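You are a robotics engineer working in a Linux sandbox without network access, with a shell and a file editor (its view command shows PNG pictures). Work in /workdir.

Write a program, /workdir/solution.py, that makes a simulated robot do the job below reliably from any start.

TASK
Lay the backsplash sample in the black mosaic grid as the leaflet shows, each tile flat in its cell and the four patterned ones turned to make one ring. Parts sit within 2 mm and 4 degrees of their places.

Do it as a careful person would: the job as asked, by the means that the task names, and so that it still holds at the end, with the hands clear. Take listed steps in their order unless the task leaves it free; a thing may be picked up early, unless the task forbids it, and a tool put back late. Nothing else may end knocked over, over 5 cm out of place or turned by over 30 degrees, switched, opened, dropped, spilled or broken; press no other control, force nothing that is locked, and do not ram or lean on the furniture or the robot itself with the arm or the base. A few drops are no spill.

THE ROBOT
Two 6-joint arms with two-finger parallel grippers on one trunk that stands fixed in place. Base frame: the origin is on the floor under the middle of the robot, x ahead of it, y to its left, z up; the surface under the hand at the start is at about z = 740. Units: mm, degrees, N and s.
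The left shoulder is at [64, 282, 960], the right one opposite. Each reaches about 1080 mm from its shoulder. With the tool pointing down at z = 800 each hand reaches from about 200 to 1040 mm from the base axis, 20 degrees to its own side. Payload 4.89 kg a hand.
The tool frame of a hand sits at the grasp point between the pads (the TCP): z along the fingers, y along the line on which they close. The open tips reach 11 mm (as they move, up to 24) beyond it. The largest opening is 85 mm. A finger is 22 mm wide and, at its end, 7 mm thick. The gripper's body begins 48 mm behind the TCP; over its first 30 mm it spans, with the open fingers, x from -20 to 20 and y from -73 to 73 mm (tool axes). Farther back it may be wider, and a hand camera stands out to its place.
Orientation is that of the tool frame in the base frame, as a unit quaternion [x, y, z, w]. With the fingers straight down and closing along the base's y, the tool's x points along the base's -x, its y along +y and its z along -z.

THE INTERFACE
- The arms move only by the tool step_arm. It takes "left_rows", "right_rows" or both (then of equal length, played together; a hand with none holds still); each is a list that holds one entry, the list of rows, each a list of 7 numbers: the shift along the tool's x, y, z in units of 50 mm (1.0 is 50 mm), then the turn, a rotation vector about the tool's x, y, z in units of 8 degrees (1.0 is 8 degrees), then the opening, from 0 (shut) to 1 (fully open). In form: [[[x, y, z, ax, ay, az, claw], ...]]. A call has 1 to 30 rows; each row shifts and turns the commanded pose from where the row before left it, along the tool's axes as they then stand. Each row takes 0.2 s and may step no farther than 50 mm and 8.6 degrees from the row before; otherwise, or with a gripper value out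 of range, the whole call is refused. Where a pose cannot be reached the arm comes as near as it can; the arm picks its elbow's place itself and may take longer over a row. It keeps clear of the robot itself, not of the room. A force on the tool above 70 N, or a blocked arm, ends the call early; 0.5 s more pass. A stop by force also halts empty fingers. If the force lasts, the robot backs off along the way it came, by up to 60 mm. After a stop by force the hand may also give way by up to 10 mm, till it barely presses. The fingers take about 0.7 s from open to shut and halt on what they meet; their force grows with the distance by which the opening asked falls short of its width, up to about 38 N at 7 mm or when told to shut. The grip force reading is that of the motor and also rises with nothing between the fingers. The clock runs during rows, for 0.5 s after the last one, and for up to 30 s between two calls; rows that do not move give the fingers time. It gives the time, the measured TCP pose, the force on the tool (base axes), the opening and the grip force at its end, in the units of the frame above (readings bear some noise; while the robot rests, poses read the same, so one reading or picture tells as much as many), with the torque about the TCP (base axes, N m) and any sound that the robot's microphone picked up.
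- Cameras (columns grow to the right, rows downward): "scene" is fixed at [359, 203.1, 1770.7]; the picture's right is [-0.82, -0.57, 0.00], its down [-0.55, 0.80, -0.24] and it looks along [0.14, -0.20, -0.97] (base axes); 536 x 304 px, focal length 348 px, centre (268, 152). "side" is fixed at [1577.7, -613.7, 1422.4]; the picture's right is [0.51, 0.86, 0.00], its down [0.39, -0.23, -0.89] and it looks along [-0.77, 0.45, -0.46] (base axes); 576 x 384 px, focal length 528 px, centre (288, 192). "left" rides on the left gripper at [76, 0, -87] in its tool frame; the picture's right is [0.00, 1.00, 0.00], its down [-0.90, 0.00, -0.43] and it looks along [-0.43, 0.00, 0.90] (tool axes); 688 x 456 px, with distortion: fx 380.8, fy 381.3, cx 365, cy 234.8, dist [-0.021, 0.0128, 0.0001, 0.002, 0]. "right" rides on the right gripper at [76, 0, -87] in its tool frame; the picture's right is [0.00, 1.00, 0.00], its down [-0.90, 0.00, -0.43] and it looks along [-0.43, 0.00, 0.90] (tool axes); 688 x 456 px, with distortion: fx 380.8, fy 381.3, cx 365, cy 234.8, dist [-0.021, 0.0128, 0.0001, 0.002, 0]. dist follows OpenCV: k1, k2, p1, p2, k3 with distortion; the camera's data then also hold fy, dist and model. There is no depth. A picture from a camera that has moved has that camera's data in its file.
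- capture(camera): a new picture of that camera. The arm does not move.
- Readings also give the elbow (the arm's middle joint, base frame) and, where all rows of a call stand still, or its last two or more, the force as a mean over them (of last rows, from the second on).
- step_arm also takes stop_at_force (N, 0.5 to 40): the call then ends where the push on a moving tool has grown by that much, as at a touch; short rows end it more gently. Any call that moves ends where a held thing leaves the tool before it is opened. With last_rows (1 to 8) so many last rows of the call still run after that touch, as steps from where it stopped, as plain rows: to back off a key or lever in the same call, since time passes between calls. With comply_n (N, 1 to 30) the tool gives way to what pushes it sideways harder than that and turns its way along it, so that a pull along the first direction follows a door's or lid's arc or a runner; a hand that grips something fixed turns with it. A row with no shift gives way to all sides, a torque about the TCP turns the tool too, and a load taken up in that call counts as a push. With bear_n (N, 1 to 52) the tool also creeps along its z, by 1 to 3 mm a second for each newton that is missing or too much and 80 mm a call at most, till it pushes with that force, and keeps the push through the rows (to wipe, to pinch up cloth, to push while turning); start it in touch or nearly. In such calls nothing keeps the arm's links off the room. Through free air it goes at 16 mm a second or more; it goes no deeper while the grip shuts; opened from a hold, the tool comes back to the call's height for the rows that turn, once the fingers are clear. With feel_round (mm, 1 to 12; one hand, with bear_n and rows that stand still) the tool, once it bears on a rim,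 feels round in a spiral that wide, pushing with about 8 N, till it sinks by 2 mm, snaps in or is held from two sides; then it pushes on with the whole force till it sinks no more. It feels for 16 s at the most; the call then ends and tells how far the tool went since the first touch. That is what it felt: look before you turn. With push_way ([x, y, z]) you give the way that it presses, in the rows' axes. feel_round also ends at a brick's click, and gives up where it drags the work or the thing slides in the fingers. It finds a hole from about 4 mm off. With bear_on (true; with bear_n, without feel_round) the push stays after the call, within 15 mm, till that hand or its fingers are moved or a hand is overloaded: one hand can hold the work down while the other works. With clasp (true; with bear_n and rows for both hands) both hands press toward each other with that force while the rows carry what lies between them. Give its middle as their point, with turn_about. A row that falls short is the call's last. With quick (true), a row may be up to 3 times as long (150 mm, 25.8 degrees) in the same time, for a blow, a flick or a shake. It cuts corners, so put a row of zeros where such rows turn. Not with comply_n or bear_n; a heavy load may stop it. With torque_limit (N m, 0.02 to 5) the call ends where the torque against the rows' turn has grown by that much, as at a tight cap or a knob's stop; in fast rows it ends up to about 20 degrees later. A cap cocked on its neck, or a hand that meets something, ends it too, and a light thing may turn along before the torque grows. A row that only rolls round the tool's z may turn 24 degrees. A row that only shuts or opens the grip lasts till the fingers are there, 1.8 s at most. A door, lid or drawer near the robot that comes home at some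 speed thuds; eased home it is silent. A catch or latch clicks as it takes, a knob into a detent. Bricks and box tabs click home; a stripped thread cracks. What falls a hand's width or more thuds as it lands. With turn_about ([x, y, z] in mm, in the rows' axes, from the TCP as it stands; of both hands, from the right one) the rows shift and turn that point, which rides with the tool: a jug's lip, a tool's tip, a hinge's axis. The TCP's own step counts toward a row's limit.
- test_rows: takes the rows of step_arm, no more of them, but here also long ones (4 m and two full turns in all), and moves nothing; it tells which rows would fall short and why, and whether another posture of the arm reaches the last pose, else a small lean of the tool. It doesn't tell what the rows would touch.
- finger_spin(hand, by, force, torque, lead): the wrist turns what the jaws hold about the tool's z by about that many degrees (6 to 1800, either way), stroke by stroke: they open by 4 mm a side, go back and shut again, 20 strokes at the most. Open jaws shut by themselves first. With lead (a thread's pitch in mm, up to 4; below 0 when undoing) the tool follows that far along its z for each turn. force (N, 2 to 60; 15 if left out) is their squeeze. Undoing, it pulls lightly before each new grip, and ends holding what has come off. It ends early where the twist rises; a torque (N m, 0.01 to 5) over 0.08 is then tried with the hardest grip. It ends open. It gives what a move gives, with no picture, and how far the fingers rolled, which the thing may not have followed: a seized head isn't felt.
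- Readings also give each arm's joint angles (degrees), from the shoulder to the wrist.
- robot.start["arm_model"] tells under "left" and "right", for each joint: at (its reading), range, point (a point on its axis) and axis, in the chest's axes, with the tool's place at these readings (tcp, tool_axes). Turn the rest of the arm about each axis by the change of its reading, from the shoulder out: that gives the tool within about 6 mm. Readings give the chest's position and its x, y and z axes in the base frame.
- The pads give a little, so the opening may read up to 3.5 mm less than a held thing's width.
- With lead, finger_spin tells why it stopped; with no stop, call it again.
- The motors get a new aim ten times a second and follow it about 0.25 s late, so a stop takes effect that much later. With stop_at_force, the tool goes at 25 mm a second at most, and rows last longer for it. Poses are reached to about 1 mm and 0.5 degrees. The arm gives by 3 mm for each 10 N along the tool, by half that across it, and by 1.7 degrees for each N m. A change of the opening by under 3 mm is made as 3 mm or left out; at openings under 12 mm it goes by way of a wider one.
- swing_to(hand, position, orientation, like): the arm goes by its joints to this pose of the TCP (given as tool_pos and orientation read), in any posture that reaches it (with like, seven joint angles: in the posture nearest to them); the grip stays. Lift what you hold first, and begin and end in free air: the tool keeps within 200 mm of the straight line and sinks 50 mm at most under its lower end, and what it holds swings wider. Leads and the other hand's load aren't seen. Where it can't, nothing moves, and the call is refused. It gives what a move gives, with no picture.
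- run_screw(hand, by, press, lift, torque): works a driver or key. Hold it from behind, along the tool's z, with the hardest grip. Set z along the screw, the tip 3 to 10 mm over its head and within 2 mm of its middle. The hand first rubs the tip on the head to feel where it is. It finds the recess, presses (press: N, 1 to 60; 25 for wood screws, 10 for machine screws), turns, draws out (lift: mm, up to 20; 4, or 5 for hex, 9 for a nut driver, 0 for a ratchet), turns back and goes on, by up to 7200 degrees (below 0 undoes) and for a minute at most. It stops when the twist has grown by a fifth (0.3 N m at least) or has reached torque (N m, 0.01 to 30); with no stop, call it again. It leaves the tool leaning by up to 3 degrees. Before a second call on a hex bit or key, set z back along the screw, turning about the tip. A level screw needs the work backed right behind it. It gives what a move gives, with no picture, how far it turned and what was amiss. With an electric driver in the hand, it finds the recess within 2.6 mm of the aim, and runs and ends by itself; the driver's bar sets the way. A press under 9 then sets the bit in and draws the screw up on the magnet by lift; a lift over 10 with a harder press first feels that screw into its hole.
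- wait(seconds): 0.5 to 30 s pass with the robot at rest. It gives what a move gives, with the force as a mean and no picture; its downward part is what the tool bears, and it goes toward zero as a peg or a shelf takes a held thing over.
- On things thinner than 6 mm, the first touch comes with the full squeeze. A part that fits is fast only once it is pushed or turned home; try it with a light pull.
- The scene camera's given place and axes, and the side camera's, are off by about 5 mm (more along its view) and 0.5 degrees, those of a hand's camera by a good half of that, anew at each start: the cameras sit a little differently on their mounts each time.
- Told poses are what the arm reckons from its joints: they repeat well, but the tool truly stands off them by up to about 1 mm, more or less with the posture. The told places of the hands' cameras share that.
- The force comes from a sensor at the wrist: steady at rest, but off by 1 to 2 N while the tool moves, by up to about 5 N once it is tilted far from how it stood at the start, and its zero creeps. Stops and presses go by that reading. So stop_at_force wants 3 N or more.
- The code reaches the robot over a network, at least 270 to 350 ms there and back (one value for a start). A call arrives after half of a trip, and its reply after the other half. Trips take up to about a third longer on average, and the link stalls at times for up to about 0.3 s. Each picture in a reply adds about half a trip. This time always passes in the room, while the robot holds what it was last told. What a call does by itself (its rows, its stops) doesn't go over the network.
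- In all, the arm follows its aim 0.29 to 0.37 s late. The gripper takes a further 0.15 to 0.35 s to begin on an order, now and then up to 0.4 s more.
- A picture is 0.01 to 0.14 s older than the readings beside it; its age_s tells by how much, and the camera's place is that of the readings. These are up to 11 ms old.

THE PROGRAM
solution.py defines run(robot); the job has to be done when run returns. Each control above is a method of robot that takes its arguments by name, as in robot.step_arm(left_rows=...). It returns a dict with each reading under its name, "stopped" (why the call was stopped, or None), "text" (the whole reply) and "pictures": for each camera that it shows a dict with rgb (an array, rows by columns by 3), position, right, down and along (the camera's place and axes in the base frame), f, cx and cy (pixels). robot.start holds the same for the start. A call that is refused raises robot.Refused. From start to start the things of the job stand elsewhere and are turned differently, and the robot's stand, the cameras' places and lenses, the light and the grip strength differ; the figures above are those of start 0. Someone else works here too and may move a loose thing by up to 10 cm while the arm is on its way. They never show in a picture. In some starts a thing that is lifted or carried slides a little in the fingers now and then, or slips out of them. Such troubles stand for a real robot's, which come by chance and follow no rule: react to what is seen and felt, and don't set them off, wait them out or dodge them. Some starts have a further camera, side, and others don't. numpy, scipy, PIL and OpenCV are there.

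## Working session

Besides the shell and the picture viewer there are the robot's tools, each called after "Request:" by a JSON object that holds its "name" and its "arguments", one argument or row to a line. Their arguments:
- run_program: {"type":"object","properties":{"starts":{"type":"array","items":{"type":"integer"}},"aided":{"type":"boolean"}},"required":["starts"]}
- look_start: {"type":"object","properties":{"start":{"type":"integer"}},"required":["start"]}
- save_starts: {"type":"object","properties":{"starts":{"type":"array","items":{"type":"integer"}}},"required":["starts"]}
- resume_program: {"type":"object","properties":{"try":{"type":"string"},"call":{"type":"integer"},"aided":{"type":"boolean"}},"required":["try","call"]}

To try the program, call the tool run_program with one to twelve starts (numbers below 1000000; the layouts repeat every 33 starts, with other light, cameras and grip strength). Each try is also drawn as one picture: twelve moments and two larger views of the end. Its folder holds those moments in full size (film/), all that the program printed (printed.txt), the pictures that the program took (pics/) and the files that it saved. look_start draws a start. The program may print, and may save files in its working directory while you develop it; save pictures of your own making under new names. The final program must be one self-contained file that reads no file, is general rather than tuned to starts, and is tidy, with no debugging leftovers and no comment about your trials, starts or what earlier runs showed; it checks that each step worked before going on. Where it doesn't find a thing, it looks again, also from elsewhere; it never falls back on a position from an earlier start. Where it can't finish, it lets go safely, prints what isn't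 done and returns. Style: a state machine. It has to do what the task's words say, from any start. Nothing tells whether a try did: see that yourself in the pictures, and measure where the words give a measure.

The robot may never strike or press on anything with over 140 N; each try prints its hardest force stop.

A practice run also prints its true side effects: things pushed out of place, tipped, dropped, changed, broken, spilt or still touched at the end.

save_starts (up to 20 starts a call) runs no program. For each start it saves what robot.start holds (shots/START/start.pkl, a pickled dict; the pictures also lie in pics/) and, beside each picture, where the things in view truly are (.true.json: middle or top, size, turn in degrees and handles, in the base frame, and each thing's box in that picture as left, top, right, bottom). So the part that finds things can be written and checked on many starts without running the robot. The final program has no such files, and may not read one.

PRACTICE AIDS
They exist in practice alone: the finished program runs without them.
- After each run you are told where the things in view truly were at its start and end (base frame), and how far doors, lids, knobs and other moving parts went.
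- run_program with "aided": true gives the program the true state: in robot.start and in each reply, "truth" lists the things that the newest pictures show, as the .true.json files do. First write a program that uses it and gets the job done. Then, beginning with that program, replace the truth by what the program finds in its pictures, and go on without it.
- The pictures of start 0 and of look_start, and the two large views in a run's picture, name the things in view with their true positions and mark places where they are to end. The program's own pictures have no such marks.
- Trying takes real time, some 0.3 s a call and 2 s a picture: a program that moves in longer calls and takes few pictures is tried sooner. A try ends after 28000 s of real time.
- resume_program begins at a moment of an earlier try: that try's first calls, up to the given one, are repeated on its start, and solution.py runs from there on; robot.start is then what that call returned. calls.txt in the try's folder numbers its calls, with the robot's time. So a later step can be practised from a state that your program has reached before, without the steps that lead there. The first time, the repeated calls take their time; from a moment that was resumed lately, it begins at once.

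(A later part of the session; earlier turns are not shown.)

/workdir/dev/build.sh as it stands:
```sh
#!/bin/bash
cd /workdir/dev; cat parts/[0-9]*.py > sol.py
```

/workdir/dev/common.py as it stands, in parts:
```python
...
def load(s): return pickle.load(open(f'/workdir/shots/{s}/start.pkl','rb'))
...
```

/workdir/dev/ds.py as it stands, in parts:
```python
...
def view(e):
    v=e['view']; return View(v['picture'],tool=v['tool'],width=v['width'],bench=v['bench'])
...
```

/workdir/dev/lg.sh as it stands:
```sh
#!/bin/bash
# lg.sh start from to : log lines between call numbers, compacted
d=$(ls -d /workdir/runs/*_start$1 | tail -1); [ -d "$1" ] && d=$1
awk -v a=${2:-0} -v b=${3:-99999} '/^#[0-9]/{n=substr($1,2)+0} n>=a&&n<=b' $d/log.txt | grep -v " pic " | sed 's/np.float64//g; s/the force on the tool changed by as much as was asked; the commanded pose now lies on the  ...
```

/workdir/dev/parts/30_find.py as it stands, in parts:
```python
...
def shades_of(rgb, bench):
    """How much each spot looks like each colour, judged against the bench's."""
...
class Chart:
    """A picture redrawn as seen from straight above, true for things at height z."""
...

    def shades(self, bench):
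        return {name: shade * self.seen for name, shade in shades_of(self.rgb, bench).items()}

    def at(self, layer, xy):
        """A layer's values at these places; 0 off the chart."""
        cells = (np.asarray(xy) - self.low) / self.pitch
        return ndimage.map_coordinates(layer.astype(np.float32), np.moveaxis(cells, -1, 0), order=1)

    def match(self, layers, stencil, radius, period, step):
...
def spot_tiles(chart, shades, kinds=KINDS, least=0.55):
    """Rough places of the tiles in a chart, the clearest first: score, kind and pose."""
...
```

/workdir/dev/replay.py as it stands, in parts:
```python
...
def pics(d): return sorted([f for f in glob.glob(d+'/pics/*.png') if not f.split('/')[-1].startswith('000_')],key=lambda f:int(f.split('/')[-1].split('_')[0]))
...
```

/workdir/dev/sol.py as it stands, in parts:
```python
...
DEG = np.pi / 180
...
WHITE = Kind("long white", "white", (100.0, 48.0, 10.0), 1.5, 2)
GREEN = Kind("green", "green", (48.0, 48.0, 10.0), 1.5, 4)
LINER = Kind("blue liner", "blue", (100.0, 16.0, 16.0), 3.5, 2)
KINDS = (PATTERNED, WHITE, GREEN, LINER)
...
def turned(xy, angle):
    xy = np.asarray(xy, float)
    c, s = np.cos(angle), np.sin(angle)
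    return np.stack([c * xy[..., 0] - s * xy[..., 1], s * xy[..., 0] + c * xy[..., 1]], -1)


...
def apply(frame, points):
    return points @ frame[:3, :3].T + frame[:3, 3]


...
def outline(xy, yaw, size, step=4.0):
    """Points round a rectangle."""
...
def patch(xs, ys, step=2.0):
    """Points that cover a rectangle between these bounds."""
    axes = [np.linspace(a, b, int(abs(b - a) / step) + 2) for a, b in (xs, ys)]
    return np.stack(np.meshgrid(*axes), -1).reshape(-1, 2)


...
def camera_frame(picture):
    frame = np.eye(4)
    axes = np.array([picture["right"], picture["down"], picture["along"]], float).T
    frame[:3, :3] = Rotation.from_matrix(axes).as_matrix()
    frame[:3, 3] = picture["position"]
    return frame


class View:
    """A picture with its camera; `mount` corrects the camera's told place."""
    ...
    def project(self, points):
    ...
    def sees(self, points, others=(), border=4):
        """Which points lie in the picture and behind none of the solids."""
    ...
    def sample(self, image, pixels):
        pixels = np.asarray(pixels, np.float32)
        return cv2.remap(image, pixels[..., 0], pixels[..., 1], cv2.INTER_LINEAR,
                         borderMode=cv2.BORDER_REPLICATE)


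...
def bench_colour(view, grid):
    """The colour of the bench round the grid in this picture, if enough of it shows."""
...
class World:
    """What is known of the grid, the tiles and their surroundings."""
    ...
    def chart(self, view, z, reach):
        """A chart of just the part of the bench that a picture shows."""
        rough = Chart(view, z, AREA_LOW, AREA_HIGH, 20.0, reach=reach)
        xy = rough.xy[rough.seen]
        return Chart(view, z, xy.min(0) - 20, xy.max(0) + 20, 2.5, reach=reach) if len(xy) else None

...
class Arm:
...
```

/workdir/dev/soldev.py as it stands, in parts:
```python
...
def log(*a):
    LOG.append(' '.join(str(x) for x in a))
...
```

View /workdir/dev/o.png

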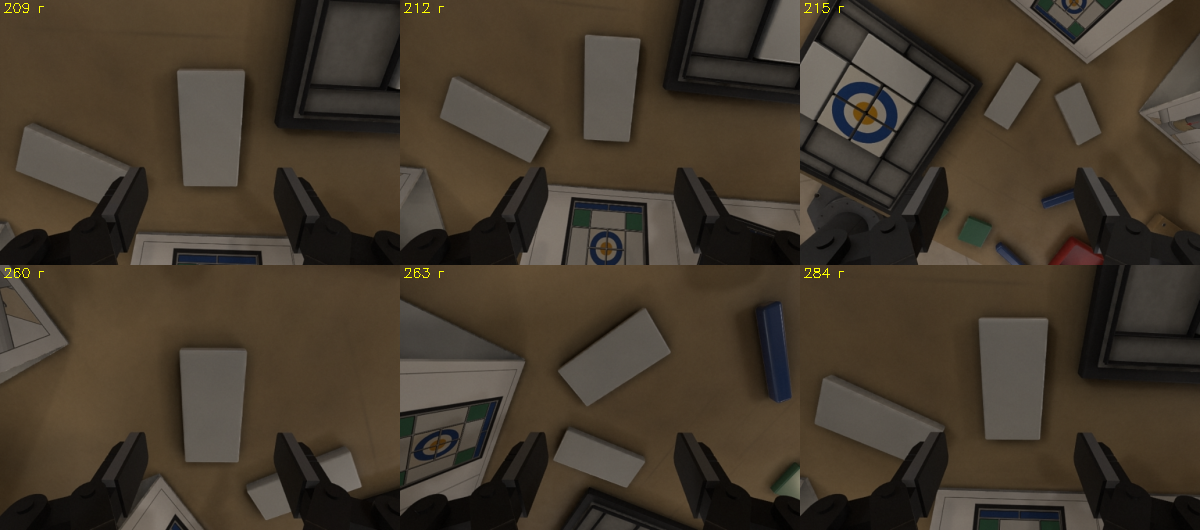

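```bash
cd /workdir/dev; cat dumpn.py; cat t13.py; cat replay.py; sed -n 125,178p parts/30_find.py; grep -n "shades" parts/*.py | grep -v "^parts/30"
```

```text
# dumpn.py module rundir : views given to notice, with truth
import sys, copy, pickle, importlib, numpy as np
from replay import Replay, rdir
S=importlib.import_module(sys.argv[1]); d=sys.argv[2]; OUT=[]
def vs(v):
    return dict(picture=dict(rgb=v.rgb.astype(np.uint8),f=v.focal[0],fy=v.focal[1],cx=v.centre[0]+.5,cy=v.centre[1]+.5,dist=v.dist,position=v.frame[:3,3],right=v.frame[:3,0],down=v.frame[:3,1],along=v.frame[:3,2]),tool=v.tool,width=S.JOB.arm.width,bench=v.bench)
def ws():
    w=S.JOB.world
    return dict(grid=w.grid.copy(),filled=set(w.filled),tiles=[(t.kind.name,t.pose.copy()) for t in w.tiles],truth=S.REC.truth,call=len(S.REC.calls))
n=S.World.notice
def notice(w,view,reach=520.):
    e=dict(what='notice',view=vs(view),reach=reach,**ws()); out=n(w,view,reach); OUT.append(e); return out
S.World.notice=notice
S.run(Replay(d)); pickle.dump(OUT,open('cache/n_'+d.split('/')[-1]+'.pkl','wb')); print(d,len(OUT))
from ds import *
import sys
def nsamples(pat='*'):
    for f in sorted(glob.glob(f'cache/n_{pat}.pkl')):
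        for e in pickle.load(open(f,'rb')):
            e['run']=f.split('n_')[1][:-4]; yield e
def either(i,o): return np.maximum(blue_to_other(i,o),colour_change(i,o))
def from_bench(bench):
    def c(i,o):
        def off(rgb):
            logs=np.log(rgb+8)-np.log(bench+8)
            return np.hypot(2*(logs[...,1]-logs[...,0]),logs[...,2]-logs[...,0])
        return (off(i)-off(o))/0.1
    return c
if __name__=='__main__':
    rng=np.random.default_rng(0); R=[]
    for e in nsamples():
        if e['reach']>1000: continue
        v=view(e); w=world(e)
        for t in e['truth'] or []:
            if 'liner' not in t['name'] or t['centre'][2]>749.5 or t['tilt']>2: continue
            p=np.array([*t['centre'],0,0,t['yaw']*DEG]); dist=np.linalg.norm(v.eye-p[:3])
            if dist>520 or not v.sees(corners(frame_of(p),np.add(LINER.size,4))).all(): continue
            g=p+[*rng.uniform(-2,2,2),0,0,0,rng.uniform(-2.5,2.5)*DEG]
            others=[s for s in w.solids() if np.linalg.norm(s[0][:2,3]-p[:2])>20]; row=[dist]
            for c in (blue_to_other,colour_change,either):
                f=fit_tile([v],LINER,frame_of(g),[4,4,0.01,1e-4,1e-4,4*DEG],4,others,c)
                d=turned(f.pose[:2]-p[:2],-p[5]); row+=[f.share,d[0],d[1],wrap(f.pose[5]-p[5],np.pi)/DEG]
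            R.append((e['run'],e['call'],row))
    A=np.array([r[2] for r in R]); pickle.dump(R,open('cache/t13.pkl','wb'))
    for lo,hi in ((0,200),(200,320),(320,520)):
        B=A[(A[:,0]>lo)&(A[:,0]<=hi)]; print(lo,hi,len(B))
        for k,n in enumerate(('blue','change','either')):
            C=B[:,1+4*k:5+4*k]
            print('  ',n,'share pct',np.percentile(C[:,0],[0,5,25,50]).round(2),'<.5:',(C[:,0]<=.5).sum(),'along',np.percentile(abs(C[:,1]),[50,90,100]).round(1),'across',np.percentile(abs(C[:,2]),[50,90,100]).round(1),'yaw',np.percentile(abs(C[:,3]),[50,90,100]).round(1))
import pickle,sys,glob,cv2,numpy as np
class End(Exception): pass
def pics(d): return sorted([f for f in glob.glob(d+'/pics/*.png') if not f.split('/')[-1].startswith('000_')],key=lambda f:int(f.split('/')[-1].split('_')[0]))
class Replay:
    replaying=True
    class Refused(Exception): pass
    def __init__(self,d,upto=None):
        self.start,self.calls=pickle.load(open(d+'/calls.pkl','rb')); self.k=0; self.files=iter(pics(d)); self.upto=upto or len(self.calls)
    def __getattr__(self,name):
        def call(**k):
            if self.k>=self.upto: raise End(f'end at {self.k}')
            n,a,r=self.calls[self.k]
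            if n!=name: raise End(f'diverged at {self.k}: {name} vs {n}')
            self.k+=1
            return {**r,'pictures':{c:{**p,'rgb':cv2.imread(next(self.files))[...,::-1].copy()} for c,p in r['pictures'].items()}}
        return call
def rdir(x): return x if '/' in x else sorted(glob.glob(f'/workdir/runs/*_start{x}'))[-1]
def replay(x,upto=None):
    import soldev; soldev.LOG.clear(); soldev.run(Replay(rdir(x),upto)); return soldev.JOB
if __name__=='__main__':
    import soldev
    replay(sys.argv[1],int(sys.argv[2]) if len(sys.argv)>2 else None); open('/workdir/dev/replay.txt','w').write('\n'.join(soldev.LOG))
        """For each spot, the best score of a stencil laid on it, and its yaw."""
        half = np.arange(-int(radius / self.pitch), int(radius / self.pitch) + 1) * self.pitch
        around = np.stack(np.meshgrid(half, half, indexing="ij"), -1)
        yaws = np.arange(0, period, step)
        scores = np.array([sum(cv2.filter2D(layers[name], -1, weights.astype(np.float32),
                                            borderType=cv2.BORDER_CONSTANT)
                               for name, weights in stencil(turned(around, -yaw)).items()) for yaw in yaws])
        return scores.max(0), yaws[scores.argmax(0)]


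def evenly(weights):
    return weights / weights.sum()


def grid_stencil(xy):
    inside = -gap_to(xy, np.zeros(6), GRID_SIZE)
    rib = rib_distance(xy)
    frame = (inside > 2) & (inside < 14)
    lines = ramp(rib, 5, 1) * (inside > 18)
    light = ((rib > 7) & (inside > 18), (inside < -4) & (inside > -16))
    return {"light": (evenly(light[0]) + evenly(light[1]) - evenly(frame) - evenly(lines)) / 2}


def find_grid(view, low, high):
    """The most grid-like place in a picture: its score and pose."""
    chart = Chart(view, GRID_Z + GRID_FLOOR, low, high, 4.0)
    logs = np.log(chart.rgb.mean(-1) + 8)
    seen = chart.seen.astype(np.float32)
    around = cv2.GaussianBlur(logs * seen, (0, 0), 3) / (cv2.GaussianBlur(seen, (0, 0), 3) + 1e-3)
    light = np.clip((logs - around) / 0.15, -1, 1) * seen
    scores, yaws = chart.match({"light": light}, grid_stencil, 204, np.pi, 2.5 * DEG)
    best = np.unravel_index(scores.argmax(), scores.shape)
    return scores[best], np.array([*chart.xy[best], GRID_Z, 0, 0, yaws[best]])


def tile_stencil(kind, xy):
    gap = gap_to(xy, np.zeros(6), kind.size)
    inside = ramp(gap, 1, -4)
    wide = 4.0 if kind is LINER else 0.0
    rim = evenly(ramp(gap - wide, 0, 5) * ramp(gap - wide, 11, 8))
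    if kind is not PATTERNED:
        return {kind.colour: evenly(inside) - rim}
    radius = np.linalg.norm(xy + np.array(kind.size[:2]) / 2, axis=-1)
    arc = np.abs(radius - ARC_RADIUS) - ARC_WIDTH / 2
    white = evenly(inside * ramp(np.minimum(arc, radius - DOT_RADIUS), -1, 2))
    blue, yellow = evenly(inside * ramp(arc, 1, -2)), evenly(inside * ramp(radius - DOT_RADIUS, 1, -2))
    return {"white": 0.45 * white - 0.2 * blue - 0.3 * rim, "blue": 0.45 * blue - 0.3 * white - 0.3 * rim,
            "yellow": 0.2 * yellow}


def lying(kind, xy, yaw):
    """The pose of a tile that lies on the bench."""
    return np.array([xy[0], xy[1], TABLE_Z + kind.size[2] / 2, 0, 0, yaw])

parts/40_room.py:147:        votes = sum(chart.shades(view.bench)["bench"] for chart, view in zip(charts, views))
parts/45_world.py:155:        shades = shades_of(view.sample(view.rgb, view.project(apply(seat, face))[None])[0], view.bench)
parts/45_world.py:158:            right_face = shades["yellow"][dot].mean() > 0.3
parts/45_world.py:160:            right_face = kind is WHITE or shades[kind.colour].mean() > 0.3
parts/45_world.py:190:    def sightings(self, view, chart, shades):
parts/45_world.py:193:        for score, kind, pose in spot_tiles(chart, shades):
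parts/45_world.py:197:            on_bench = chart.at(shades["bench"], rim).mean() if len(rim) >= 15 else 0
parts/45_world.py:215:        shades, shown = chart.shades(view.bench), []
parts/45_world.py:216:        for new in self.sightings(view, chart, shades):
parts/45_world.py:234:            if chart.at(shades["bench"], face).mean() > 0.6 and self.in_open(view, face) > 0.9:
parts/45_world.py:240:        each = [chart.shades(view.bench) for chart, view in zip(charts, views)]
parts/45_world.py:242:        shades = {name: sum(one[name] for one in each) / seen for name in each[0]}
parts/45_world.py:245:                shades[name][gap_to(charts[0].xy, pose, kind.size) < 1] *= 0.35
parts/45_world.py:246:        return shades
```

```bash
cd /workdir/dev; sed -n 1,40p parts/20_view.py; cat > ds2.py <<'E'
# views with truth straight from aided runs
from sol import *
import pickle,glob
from replay import pics
def KIND(name): return next((k for k in KINDS if k.name in name),None)
def tpose(t): return np.array([*t['centre'],0,0,t['yaw']*DEG])
def captures(d,every=1,first=0):
    start,calls=pickle.load(open(d+'/calls.pkl','rb')); F=iter(pics(d))
    class R: pass
    r=R(); r.start=start; rd=dict(start); arms={s:Arm(r,s,rd) for s in ('left','right')}; n=0
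    for i,(name,k,rep) in enumerate(calls):
        rd.update({a:b for a,b in rep.items() if a!='pictures'})
        if name!='capture': continue
        f=next(F); n+=1; arm=arms[k['camera']]
        if arm.bench is not None and (n%every or n<first): continue
        p={**rep['pictures'][arm.side],'rgb':cv2.imread(f)[...,::-1].copy()}
        v=View(p,arm.mount,camera_frame(p)@np.linalg.inv(arm.lens),arm.width,arm.bench)
        g=[t for t in rep.get('truth',[]) if 'grid' in t['name']]
        if arm.bench is None:
            if g: arm.bench=bench_colour(v,tpose(g[0]))
            continue
        yield i+1,v,rep['truth']
E
cat > t26.py <<'E'
from ds2 import *
import sys
for d in sorted(glob.glob('/workdir/runs/023_start*')+glob.glob('/workdir/runs/018_start*')):
    R=[]
    for c,v,T in captures(d,2):
        for t in T:
            if KIND(t['name']) is not WHITE or t['centre'][2]>746: continue
            p=tpose(t); face=np.insert(p[:2]+turned(patch((-40,40),(-16,16),4),p[5]),2,750,1)
            rim=np.insert(outline(p,p[5],(140,88)),2,740,1)
            if not v.sees(face).all() or np.linalg.norm(v.eye-p[:3])>520: continue
            rim=rim[v.sees(rim)]
            L=lambda x:np.log(v.sample(v.rgb,v.project(x)[None])[0]+8)-np.log(v.bench+8)
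            a,b=np.median(L(face),0),L(rim); tan=np.hypot(2*(b[:,1]-b[:,0]),b[:,2]-b[:,0])<.15
            if tan.sum()<10: continue
            R.append((a.mean(),np.median(b[tan].mean(1)),a[1]-a[0],a[2]-a[0]))
    R=np.array(R); P=lambda x:np.percentile(x,[0,10,50,100]).round(2)
    print(d[-12:],len(R),'tile',P(R[:,0]),'bench',P(R[:,1]),'diff',P(R[:,0]-R[:,1]),'g',np.percentile(R[:,2],[0,100]).round(2),'b',np.percentile(R[:,3],[0,100]).round(2))
E
python3 t26.py
```

```text
# -------------------------------------------------------------------- seeing

GLINT = 0.07    # the share of a tile's rounded edge that only mirrors its surroundings


def camera_frame(picture):
    frame = np.eye(4)
    axes = np.array([picture["right"], picture["down"], picture["along"]], float).T
    frame[:3, :3] = Rotation.from_matrix(axes).as_matrix()
    frame[:3, 3] = picture["position"]
    return frame


class View:
    """A picture with its camera; `mount` corrects the camera's told place."""

    def __init__(self, picture, mount=np.zeros(6), tool=None, width=85.0, bench=None):
        self.rgb = np.asarray(picture["rgb"], np.float32)
        self.grey = self.rgb.mean(2)
        self.focal = np.array([picture["f"], picture.get("fy", picture["f"])], float)
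        self.centre = np.array([picture["cx"], picture["cy"]], float) - 0.5
        self.dist = np.array(picture.get("dist", np.zeros(5)), float)
        self.told = camera_frame(picture)
        self.tool, self.bench = tool, bench
        self.blockers = [] if tool is None else gripper_boxes(tool, width)
        self.remount(mount)

    def remount(self, mount):
        self.frame = self.told @ frame_of(mount)

    @property
    def eye(self):
        return self.frame[:3, 3]

    def depth(self, points):
        return (points - self.eye) @ self.frame[:3, 2]

    def project(self, points):
        local = (points - self.eye) @ self.frame[:3, :3]
        z = np.maximum(local[..., 2], 1e-3)
018_start109 9 tile [0.16 0.26 0.35 0.53] bench [-0.24 -0.13 -0.    0.17] diff [0.34 0.35 0.39 0.43] g [0.14 0.17] b [0.39 0.43]
018_start111 7 tile [0.2  0.26 0.36 0.47] bench [-0.26 -0.21 -0.11  0.11] diff [0.36 0.38 0.45 0.49] g [0.15 0.16] b [0.41 0.44]
/018_start88 6 tile [0.29 0.33 0.42 0.53] bench [-0.04 -0.03  0.01  0.09] diff [0.33 0.35 0.4  0.43] g [0.14 0.15] b [0.38 0.41]
/018_start89 8 tile [0.16 0.22 0.26 0.42] bench [-0.21 -0.2  -0.17  0.03] diff [0.37 0.38 0.43 0.44] g [0.13 0.15] b [0.37 0.41]
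/018_start90 7 tile [0.38 0.38 0.44 0.56] bench [-0.07 -0.06  0.02  0.1 ] diff [0.39 0.4  0.43 0.49] g [0.14 0.16] b [0.37 0.43]
/018_start91 6 tile [0.33 0.35 0.38 0.54] bench [-0.15 -0.13 -0.05  0.17] diff [0.37 0.38 0.42 0.47] g [0.15 0.16] b [0.41 0.44]
/018_start92 8 tile [0.21 0.22 0.29 0.44] bench [-0.21 -0.19 -0.14  0.05] diff [0.36 0.38 0.41 0.44] g [0.14 0.16] b [0.39 0.42]
/018_start93 3 tile [0.43 0.44 0.46 0.47] bench [0.04 0.04 0.05 0.06] diff [0.38 0.38 0.41 0.43] g [0.15 0.16] b [0.39 0.41]
023_start100 7 tile [0.32 0.33 0.35 0.48] bench [-0.18 -0.17 -0.08  0.07] diff [0.38 0.38 0.41 0.5 ] g [0.13 0.15] b [0.39 0.42]
023_start102 12 tile [0.06 0.06 0.16 0.4 ] bench [-0.32 -0.3  -0.23 -0.07] diff [0.36 0.36 0.38 0.5 ] g [0.13 0.16] b [0.35 0.41]
023_start116 6 tile [0.47 0.47 0.51 0.66] bench [0.06 0.07 0.1  0.19] diff [0.37 0.37 0.38 0.54] g [0.14 0.17] b [0.38 0.45]
023_start121 19 tile [-0.02  0.03  0.25  0.49] bench [-0.35 -0.29 -0.17  0.1 ] diff [0.31 0.31 0.39 0.46] g [0.13 0.15] b [0.36 0.4 ]
023_start128 4 tile [0.2  0.21 0.29 0.36] bench [-0.18 -0.17 -0.12 -0.01] diff [0.35 0.35 0.39 0.43] g [0.14 0.16] b [0.4  0.42]
023_start129 7 tile [0.18 0.18 0.34 0.44] bench [-0.25 -0.23 -0.09 -0.03] diff [0.39 0.4  0.43 0.47] g [0.14 0.16] b [0.4  0.43]
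023_start130 8 tile [0.16 0.2  0.26 0.52] bench [-0.26 -0.22 -0.18  0.07] diff [0.39 0.4  0.42 0.46] g [0.14 0.16] b [0.38 0.44]
023_start131 11 tile [0.22 0.35 0.37 0.56] bench [-0.23 -0.13 -0.06  0.04] diff [0.33 0.37 0.43 0.79] g [0.13 0.16] b [0.38 0.42]
023_start142 7 tile [0.21 0.22 0.24 0.36] bench [-0.17 -0.16 -0.13 -0.06] diff [0.35 0.35 0.39 0.42] g [0.14 0.15] b [0.39 0.42]
023_start158 34 tile [0.03 0.04 0.08 0.43] bench [-0.36 -0.35 -0.32  0.08] diff [0.34 0.36 0.41 0.44] g [0.13 0.16] b [0.37 0.41]
```

```bash
cd /workdir/dev; python3 - <<'E'
def sub(f,a,b):
    s=open(f).read(); assert s.count(a)==1,(f,a,s.count(a)); open(f,'w').write(s.replace(a,b))
F='parts/30_find.py'
sub(F,'''    def shades(self, bench):
        return {name: shade * self.seen for name, shade in shades_of(self.rgb, bench).items()}
''','''    def shades(self, bench):
        """The colours of the spots; those of tiles are judged by the light that falls on the bench near them."""
        bare = shades_of(self.rgb, bench)["bench"] * self.seen
        light = (np.log(self.rgb + 8) - np.log(bench + 8)).mean(-1)
        lit, weight = (cv2.GaussianBlur(layer, (0, 0), 60 / self.pitch) for layer in (light * bare, bare))
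        shades = shades_of(self.rgb, (bench + 8) * np.exp(lit / (weight + 0.01))[..., None] - 8)
        return {**{name: shade * self.seen for name, shade in shades.items()}, "bench": bare}
''')
E
./build.sh; cat > t27.py <<'E'
from ds2 import *
import sys,time
new=Chart.shades
def old(self,bench): return {name: shade * self.seen for name, shade in shades_of(self.rgb, bench).items()}
for d in sys.argv[1:]:
    d='/workdir/runs/'+d; S={};FP=[[],[]]; LT={}
    for c,v,T in captures(d,3):
        w=World(np.zeros(6)); ch=w.chart(v,750,750)
        if ch is None: continue
        for t in T:
            k=KIND(t['name'])
            if k in (GREEN,LINER):
                p=tpose(t); face=np.insert(p[:2]+turned(patch((-12,12),(-4,4),2),p[5]),2,p[2]+k.size[2]/2,1)
                if v.sees(face).all() and np.linalg.norm(v.eye-p[:3])<520: LT.setdefault(k.name[0],[]).append(np.median((np.log(v.sample(v.rgb,v.project(face)[None])[0]+8)-np.log(v.bench+8)).mean(1)))
        G=tpose([t for t in T if 'grid' in t['name']][0]) if any('grid' in t['name'] for t in T) else None
        for m,f in enumerate((old,new)):
            found=spot_tiles(ch,f(ch,v.bench))
            for t in T:
                k=KIND(t['name'])
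                if k is None or t['centre'][2]>749: continue
                p=tpose(t)
                if ch.at(ch.seen,outline(p,p[5],np.add(k.size[:2],8))).min()<.9: continue
                S.setdefault(k.name[0],[[],[]])[m].append(max([s for s,kk,q in found if kk is k and np.linalg.norm(q[:2]-p[:2])<8],default=0))
            FP[m]+=[s for s,k,q in found if k is not LINER and not any(np.linalg.norm(q[:2]-t['centre'][:2])<25 for t in T)]
    print(d[-12:],'FP',[(len(x),int((np.array(x)>.8).sum())) for x in FP],'light min',{k:round(min(x),2) for k,x in LT.items()})
    print('   ',' | '.join(f"{k} n{len(o)} miss {int((np.array(o)==0).sum())}>{int((np.array(n)==0).sum())} p10 {np.percentile(o,10):.2f}>{np.percentile(n,10):.2f}" for k,(o,n) in S.items()),flush=True)
E
(python3 t27.py 023_start158 023_start102 023_start116 018_start91 > a.txt &  python3 t27.py 023_start121 023_start129 023_start131 018_start90; wait; cat a.txt)
```

```text
023_start121 FP [(37, 0), (41, 0)] light min {'g': np.float32(-0.62), 'b': np.float32(-1.24)}
    p n19 miss 3>3 p10 0.00>0.00 | b n18 miss 0>0 p10 0.94>0.94 | g n19 miss 3>3 p10 0.00>0.00 | l n10 miss 4>1 p10 0.00>0.84
023_start129 FP [(11, 0), (14, 0)] light min {'g': np.float32(-0.53), 'b': np.float32(-0.68)}
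    p n7 miss 1>1 p10 0.58>0.58 | g n8 miss 1>1 p10 0.64>0.64 | b n3 miss 1>1 p10 0.20>0.20 | l n3 miss 1>1 p10 0.18>0.19
023_start131 FP [(21, 0), (22, 0)] light min {'g': np.float32(-0.64), 'b': np.float32(-0.68)}
    g n14 miss 0>0 p10 0.92>0.92 | b n6 miss 0>0 p10 0.97>0.97 | p n4 miss 0>0 p10 0.95>0.95 | l n4 miss 0>0 p10 0.97>0.97
/018_start90 FP [(25, 0), (30, 0)] light min {'g': np.float32(-0.47), 'b': np.float32(-1.05)}
    p n6 miss 0>0 p10 0.95>0.95 | l n6 miss 0>0 p10 0.97>0.96 | g n7 miss 1>1 p10 0.57>0.57 | b n3 miss 0>0 p10 0.95>0.95
023_start158 FP [(39, 0), (63, 0)] light min {'g': np.float32(-0.72), 'b': np.float32(-0.89)}
    p n10 miss 1>1 p10 0.68>0.85 | g n37 miss 3>3 p10 0.92>0.92 | b n17 miss 0>0 p10 0.94>0.94 | l n16 miss 15>0 p10 0.00>0.97
023_start102 FP [(8, 0), (15, 0)] light min {'g': np.float32(-0.77), 'b': np.float32(-1.15)}
    g n11 miss 0>0 p10 0.96>0.96 | b n8 miss 0>0 p10 0.92>0.92 | p n11 miss 0>0 p10 0.89>0.96 | l n9 miss 4>0 p10 0.00>0.97
023_start116 FP [(24, 0), (24, 0)] light min {'g': np.float32(-0.51), 'b': np.float32(-1.01)}
    p n12 miss 1>1 p10 0.94>0.94 | l n6 miss 1>1 p10 0.48>0.48 | b n3 miss 0>0 p10 0.95>0.95 | g n8 miss 1>1 p10 0.41>0.40
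/018_start91 FP [(17, 0), (19, 0)] light min {'g': np.float32(-0.6), 'b': np.float32(-0.74)}
    p n14 miss 0>0 p10 0.96>0.96 | g n11 miss 1>1 p10 0.95>0.95 | b n5 miss 0>0 p10 0.95>0.95 | l n1 miss 0>0 p10 0.97>0.97
```

```bash
cd /workdir/dev
python3 - <<'E'
def sub(f,a,b):
    s=open(f).read(); assert s.count(a)==1,(f,a,s.count(a)); open(f,'w').write(s.replace(a,b))
sub('parts/45_world.py','''        shades = shades_of(view.sample(view.rgb, view.project(apply(seat, face))[None])[0], view.bench)
''','''        shaded_bench = 0.8 * view.bench
        shades = shades_of(view.sample(view.rgb, view.project(apply(seat, face))[None])[0], shaded_bench)
''')
E
./lg.sh 128 0 9999 260 | grep -B14 -A28 -m1 "short of its place" | grep -v -E "settled|TOUCH|notice" | cut -c1-140
```

```text
   feel 10.2 at [726.5 -7.2 789.9 -0.1 0.1 -86.6] F [-0.5 0.2 0.5]
   TAP 0 right h 1.20 F 0.5 more [] at [726.0 -7.0 -87.0] lean [-0.1 0.1] true off [0.0 -1.0 0.0]
#145 t=286 PICK patterned [762.9 -196.3 745.0 -95.5] ('right' 3 0) open 60.0 cost 0 -> cell 2
   regrasp [763.6 -197.2 764.2 174.5] open 60.0 cost 0 err [0.6 0.8 0.0] 0.5
   feel -0.1 at [764.1 -197.2 764.1 0.0 -0.0 174.3] F [-0.4 0.4 0.7]
#154 t=305 CARRY 
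   held True [-2.1 1.1 -19.7 -0.1 2.4 -0.1] err [0.9 -0.2 2.1] -0.6
   grid [753.3 -31.7 749.9 0.0 -0.1 93.4] n 446 share 0.96 err [0.3 0.3 -0.1] 0.4
#157 t=308 LAY 
   feel 4.1 at [779.5 -55.2 785.8 -2.4 -0.2 183.6] F [-0.2 0.1 0.7]
  TROUBLE the patterned tile stays 4.1 mm short of its place
#159 t=312 RECOVER 
#160 t=313 CARRY 
   held True [-2.3 1.1 -19.4 -0.1 2.8 -0.2] err [1.4 -0.2 2.2] -0.6 tilt 2
   grid [753.3 -31.5 750.1 0.0 -0.1 93.4] n 475 share 0.95 err [0.3 0.5 0.1] 0.4
#163 t=315 LAY 
   feel 3.9 at [779.7 -55.3 785.6 -2.6 -0.5 183.7] F [-0.3 0.2 0.9]
  TROUBLE the patterned tile stays 3.9 mm short of its place
#166 t=320 RECOVER 
#167 t=322 CARRY 
   held True [-2.4 1.2 -19.2 -0.2 3.0 -0.2] err [1.3 0.6 1.8] -0.5 tilt 3
   grid [753.1 -31.6 750.0 0.0 -0.1 93.4] n 472 share 0.95 err [0.1 0.4 -0.0] 0.4
#170 t=324 LAY 
   feel 3.7 at [779.4 -55.2 785.5 -3.0 -0.2 183.8] F [-0.4 0.4 0.7]
  TROUBLE the patterned tile stays 3.7 mm short of its place
#172 t=327 RECOVER 
#173 t=329 PUT_BACK 
#175 t=333 SET_DOWN 
   feel 7.0 at [760.8 -198.7 769.8 -0.3 2.9 93.6] F [0.1 0.5 0.8]
#179 t=342 SEARCH [761.0 -199.0]['patterned']
#182 t=345 PICK patterned [654.1 167.9 745.0 -19.9] ('right' 2 0) open 60.0 cost 0 -> cell 3
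   regrasp [652.7 168.3 764.2 160.5] open 60.0 cost 0 err [-0.3 1.3 0.0] 0.5
```

```bash
cd /workdir/dev; ./lg.sh 121 0 9999 260 | awk '/PICK blue/{p=1} p' | grep -v -E "settled|TOUCH|notice|RECOVER" | grep -B10 -A60 -m1 "be brought" | cut -c1-130 | awk '!/^   grid \[/' | head -64
```

```text
#578 t=1066 EXAMINE [('blue liner' [869.0 -75.0])]
   grid None
   stray [868.2 -76.9 766.8 11.7 3.1 89.9] err [-1.8 0.1 0.8] -0.1 tilt 90
#584 t=1074 PICK blue liner STRAY [868.2 -76.9 766.8 11.7 3.1 89.9] ('right' 0 0) open 28.0 cost 2 -> cell 13
   see_stray True [868.1 -77.7 766.9 11.7 2.6 90.0] err [-1.9 -0.7 0.9] -0.0 tilt 90
   regrasp [868.1 -77.7 790.2 90.0] open 28.0 cost 1 err [-1.9 -0.7 0.9] -0.0 tilt 90
   feel -0.1 at [868.4 -77.4 790.1 0.2 0.3 89.8] F [0.4 0.3 0.0]
#592 t=1092 CARRY 
  TROUBLE the blue liner tile can't be brought to its place
#592 t=1092 CARRY 
  TROUBLE the blue liner tile can't be brought to its place
#592 t=1092 CARRY 
  TROUBLE the blue liner tile can't be brought to its place
#592 t=1092 PUT_BACK 
#594 t=1096 SET_DOWN 
   feel 7.3 at [869.6 -170.3 772.6 2.9 0.1 0.0] F [-0.3 0.8 1.3]
#598 t=1104 SEARCH [870.0 -170.0]['blue liner']
#601 t=1107 PICK blue liner [870.8 -170.5 748.0 0.2] ('right' 0 0) open 28.0 cost 0 -> cell 15
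   regrasp [871.7 -170.4 772.8 0.3] open 28.0 cost 0 err [0.7 0.6 0.0] 0.3 tilt 90
   feel 0.3 at [872.1 -170.3 773.1 -0.2 -0.2 0.2] F [0.3 1.1 0.3]
#609 t=1122 CARRY 
   held True [-2.2 -0.1 -25.1 0.0 0.2 -0.2] err [-0.7 0.5 -0.2] 0.0 tilt 90
#612 t=1126 LAY 
   feel 3.1 at [869.6 -77.7 792.9 0.2 -0.3 -89.8] F [0.2 0.8 0.6]
  TROUBLE the blue liner tile stays 3.1 mm short of its place
#615 t=1132 CARRY 
   held True [-2.3 -0.3 -24.7 0.0 0.7 -0.2] err [-1.5 0.4 0.7] 0.1 tilt 90
#618 t=1133 LAY 
   feel 1.9 at [869.5 -77.2 791.8 -0.4 -0.9 -90.2] F [0.1 1.0 -0.2]
#624 t=1144 CHECK 
   sits 15 False mis 4.5 true off [1.0 -1.7 3.0] 0 tilt 90
#625 t=1144 EXAMINE [('blue liner' [869.0 -75.0])]
   sits 15 True mis 1.5 true off [1.0 -1.8 3.0] 0 tilt 90
   sits 15 True mis 1.5 true off [1.0 -1.8 3.0] 0 tilt 90
#631 t=1154 FEEL_SEAT 
   feel 12.3 at [868.9 -74.9 798.0 0.1 0.2 90.0] F [-0.3 0.5 1.0]
   TAP 15 right h 3.30 F 1.0 more [] at [869.0 -75.0 90.0] lean [0.1 0.2] true off [1.0 -2.0 3.0] tilt 90
#637 t=1165 EXAMINE [('blue liner' [869.0 -75.0])]
   grid None
   stray [868.1 -74.9 764.7 12.3 1.5 89.6] err [-1.9 0.1 1.7] -0.4 tilt 90
#643 t=1173 PICK blue liner STRAY [868.1 -74.9 764.7 12.3 1.5 89.6] ('right' 2 0) open 28.0 cost 16 -> cell 12
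   see_stray True [868.5 -73.6 764.7 12.2 2.0 89.8] err [-1.5 1.4 1.7] -0.2 tilt 90
   regrasp [868.5 -73.6 789.1 -90.2] open 28.0 cost 16 err [-1.5 1.4 1.7] -0.2 tilt 90
   feel 0.1 at [868.7 -73.1 789.2 0.1 -0.2 -90.0] F [0.4 1.0 -0.1]
#652 t=1190 CARRY 
   held True [0.6 0.1 -25.0 -0.0 -1.0 0.4] err [-1.4 0.5 1.5] 0.5 tilt 91
#655 t=1193 LAY 
   feel 2.8 at [642.4 31.0 792.8 -0.3 0.8 -91.0] F [-0.4 1.9 -0.5]
  TROUBLE the blue liner tile stays 2.8 mm short of its place
#659 t=1201 CARRY 
   held True [0.6 0.1 -25.1 -0.0 -1.3 0.6] err [-0.9 0.9 0.8] 0.1 tilt 91
#662 t=1203 LAY 
   feel 1.1 at [642.0 31.2 791.1 0.0 1.1 -90.5] F [-1.3 2.8 1.3]
#667 t=1213 CHECK 
   sits 12 True mis 0.7 true off [0.1 0.0 0.0] 0 tilt 90
#668 t=1213 FEEL_SEAT 
   feel 9.5 at [642.7 30.4 795.2 0.2 -0.2 -90.0] F [-0.1 0.6 0.4]
   TAP 12 right h 0.50 F 0.4 more [] at [642.0 30.0 -90.0] lean [0.2 -0.2] true off [0.0 0.0 0.0] tilt 90
#674 t=1222 PICK blue liner [674.1 299.6 748.0 171.3] ('left' 0 0) open 28.0 cost 0 -> cell 13
```

```bash
cd /workdir; ls; ls dev dev/parts; wc -l dev/parts/*
```

```text
dev
pics
runs
shots
solution.py
start0
dev:
a.png
a.txt
b.png
build.sh
cache
cam0.py
collect.py
common.py
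data.py
draw.py
ds.py
ds0.py
ds2.py
dump.py
dumpall.py
dumpn.py
e_drag.py
e_hook.py
ev.sh
exp.sh
kin0.py
lg.sh
lib0.py
m0.png
m1.png
m2.png
mk.sh
mkst.py
mkw2.py
mkworld.py
mont.py
o.png
old60.py
old70.py
parts
replay.py
show.py
sol.py
soldev.py
soldev015.py
soldev016.py
soldev017.py
soldev018.py
soldev023.py
st.py
t1.py
t10.py
t11.py
t12.py
t13.py
t14.py
t15.py
t16.py
t17.py
t18.py
t19.py
t2.py
t20.py
t21.py
t22.py
t23.py
t24.py
t25.py
t26.py
t27.py
t3.py
t4.py
t5.py
t6.py
t7.py
t8.py
t9.py
t_det.py
t_g.py
t_m.py
t_miss.py
t_plan.py
t_rib.py
t_room.py
t_st.py
t_stuck.py
wrap.py

dev/parts:
10_base.py
20_view.py
30_find.py
40_room.py
45_world.py
50_arm.py
60_plan.py
70_job.py
   178 dev/parts/10_base.py
   201 dev/parts/20_view.py
   201 dev/parts/30_find.py
   161 dev/parts/40_room.py
   298 dev/parts/45_world.py
   220 dev/parts/50_arm.py
   504 dev/parts/60_plan.py
   547 dev/parts/70_job.py
  2310 total
```

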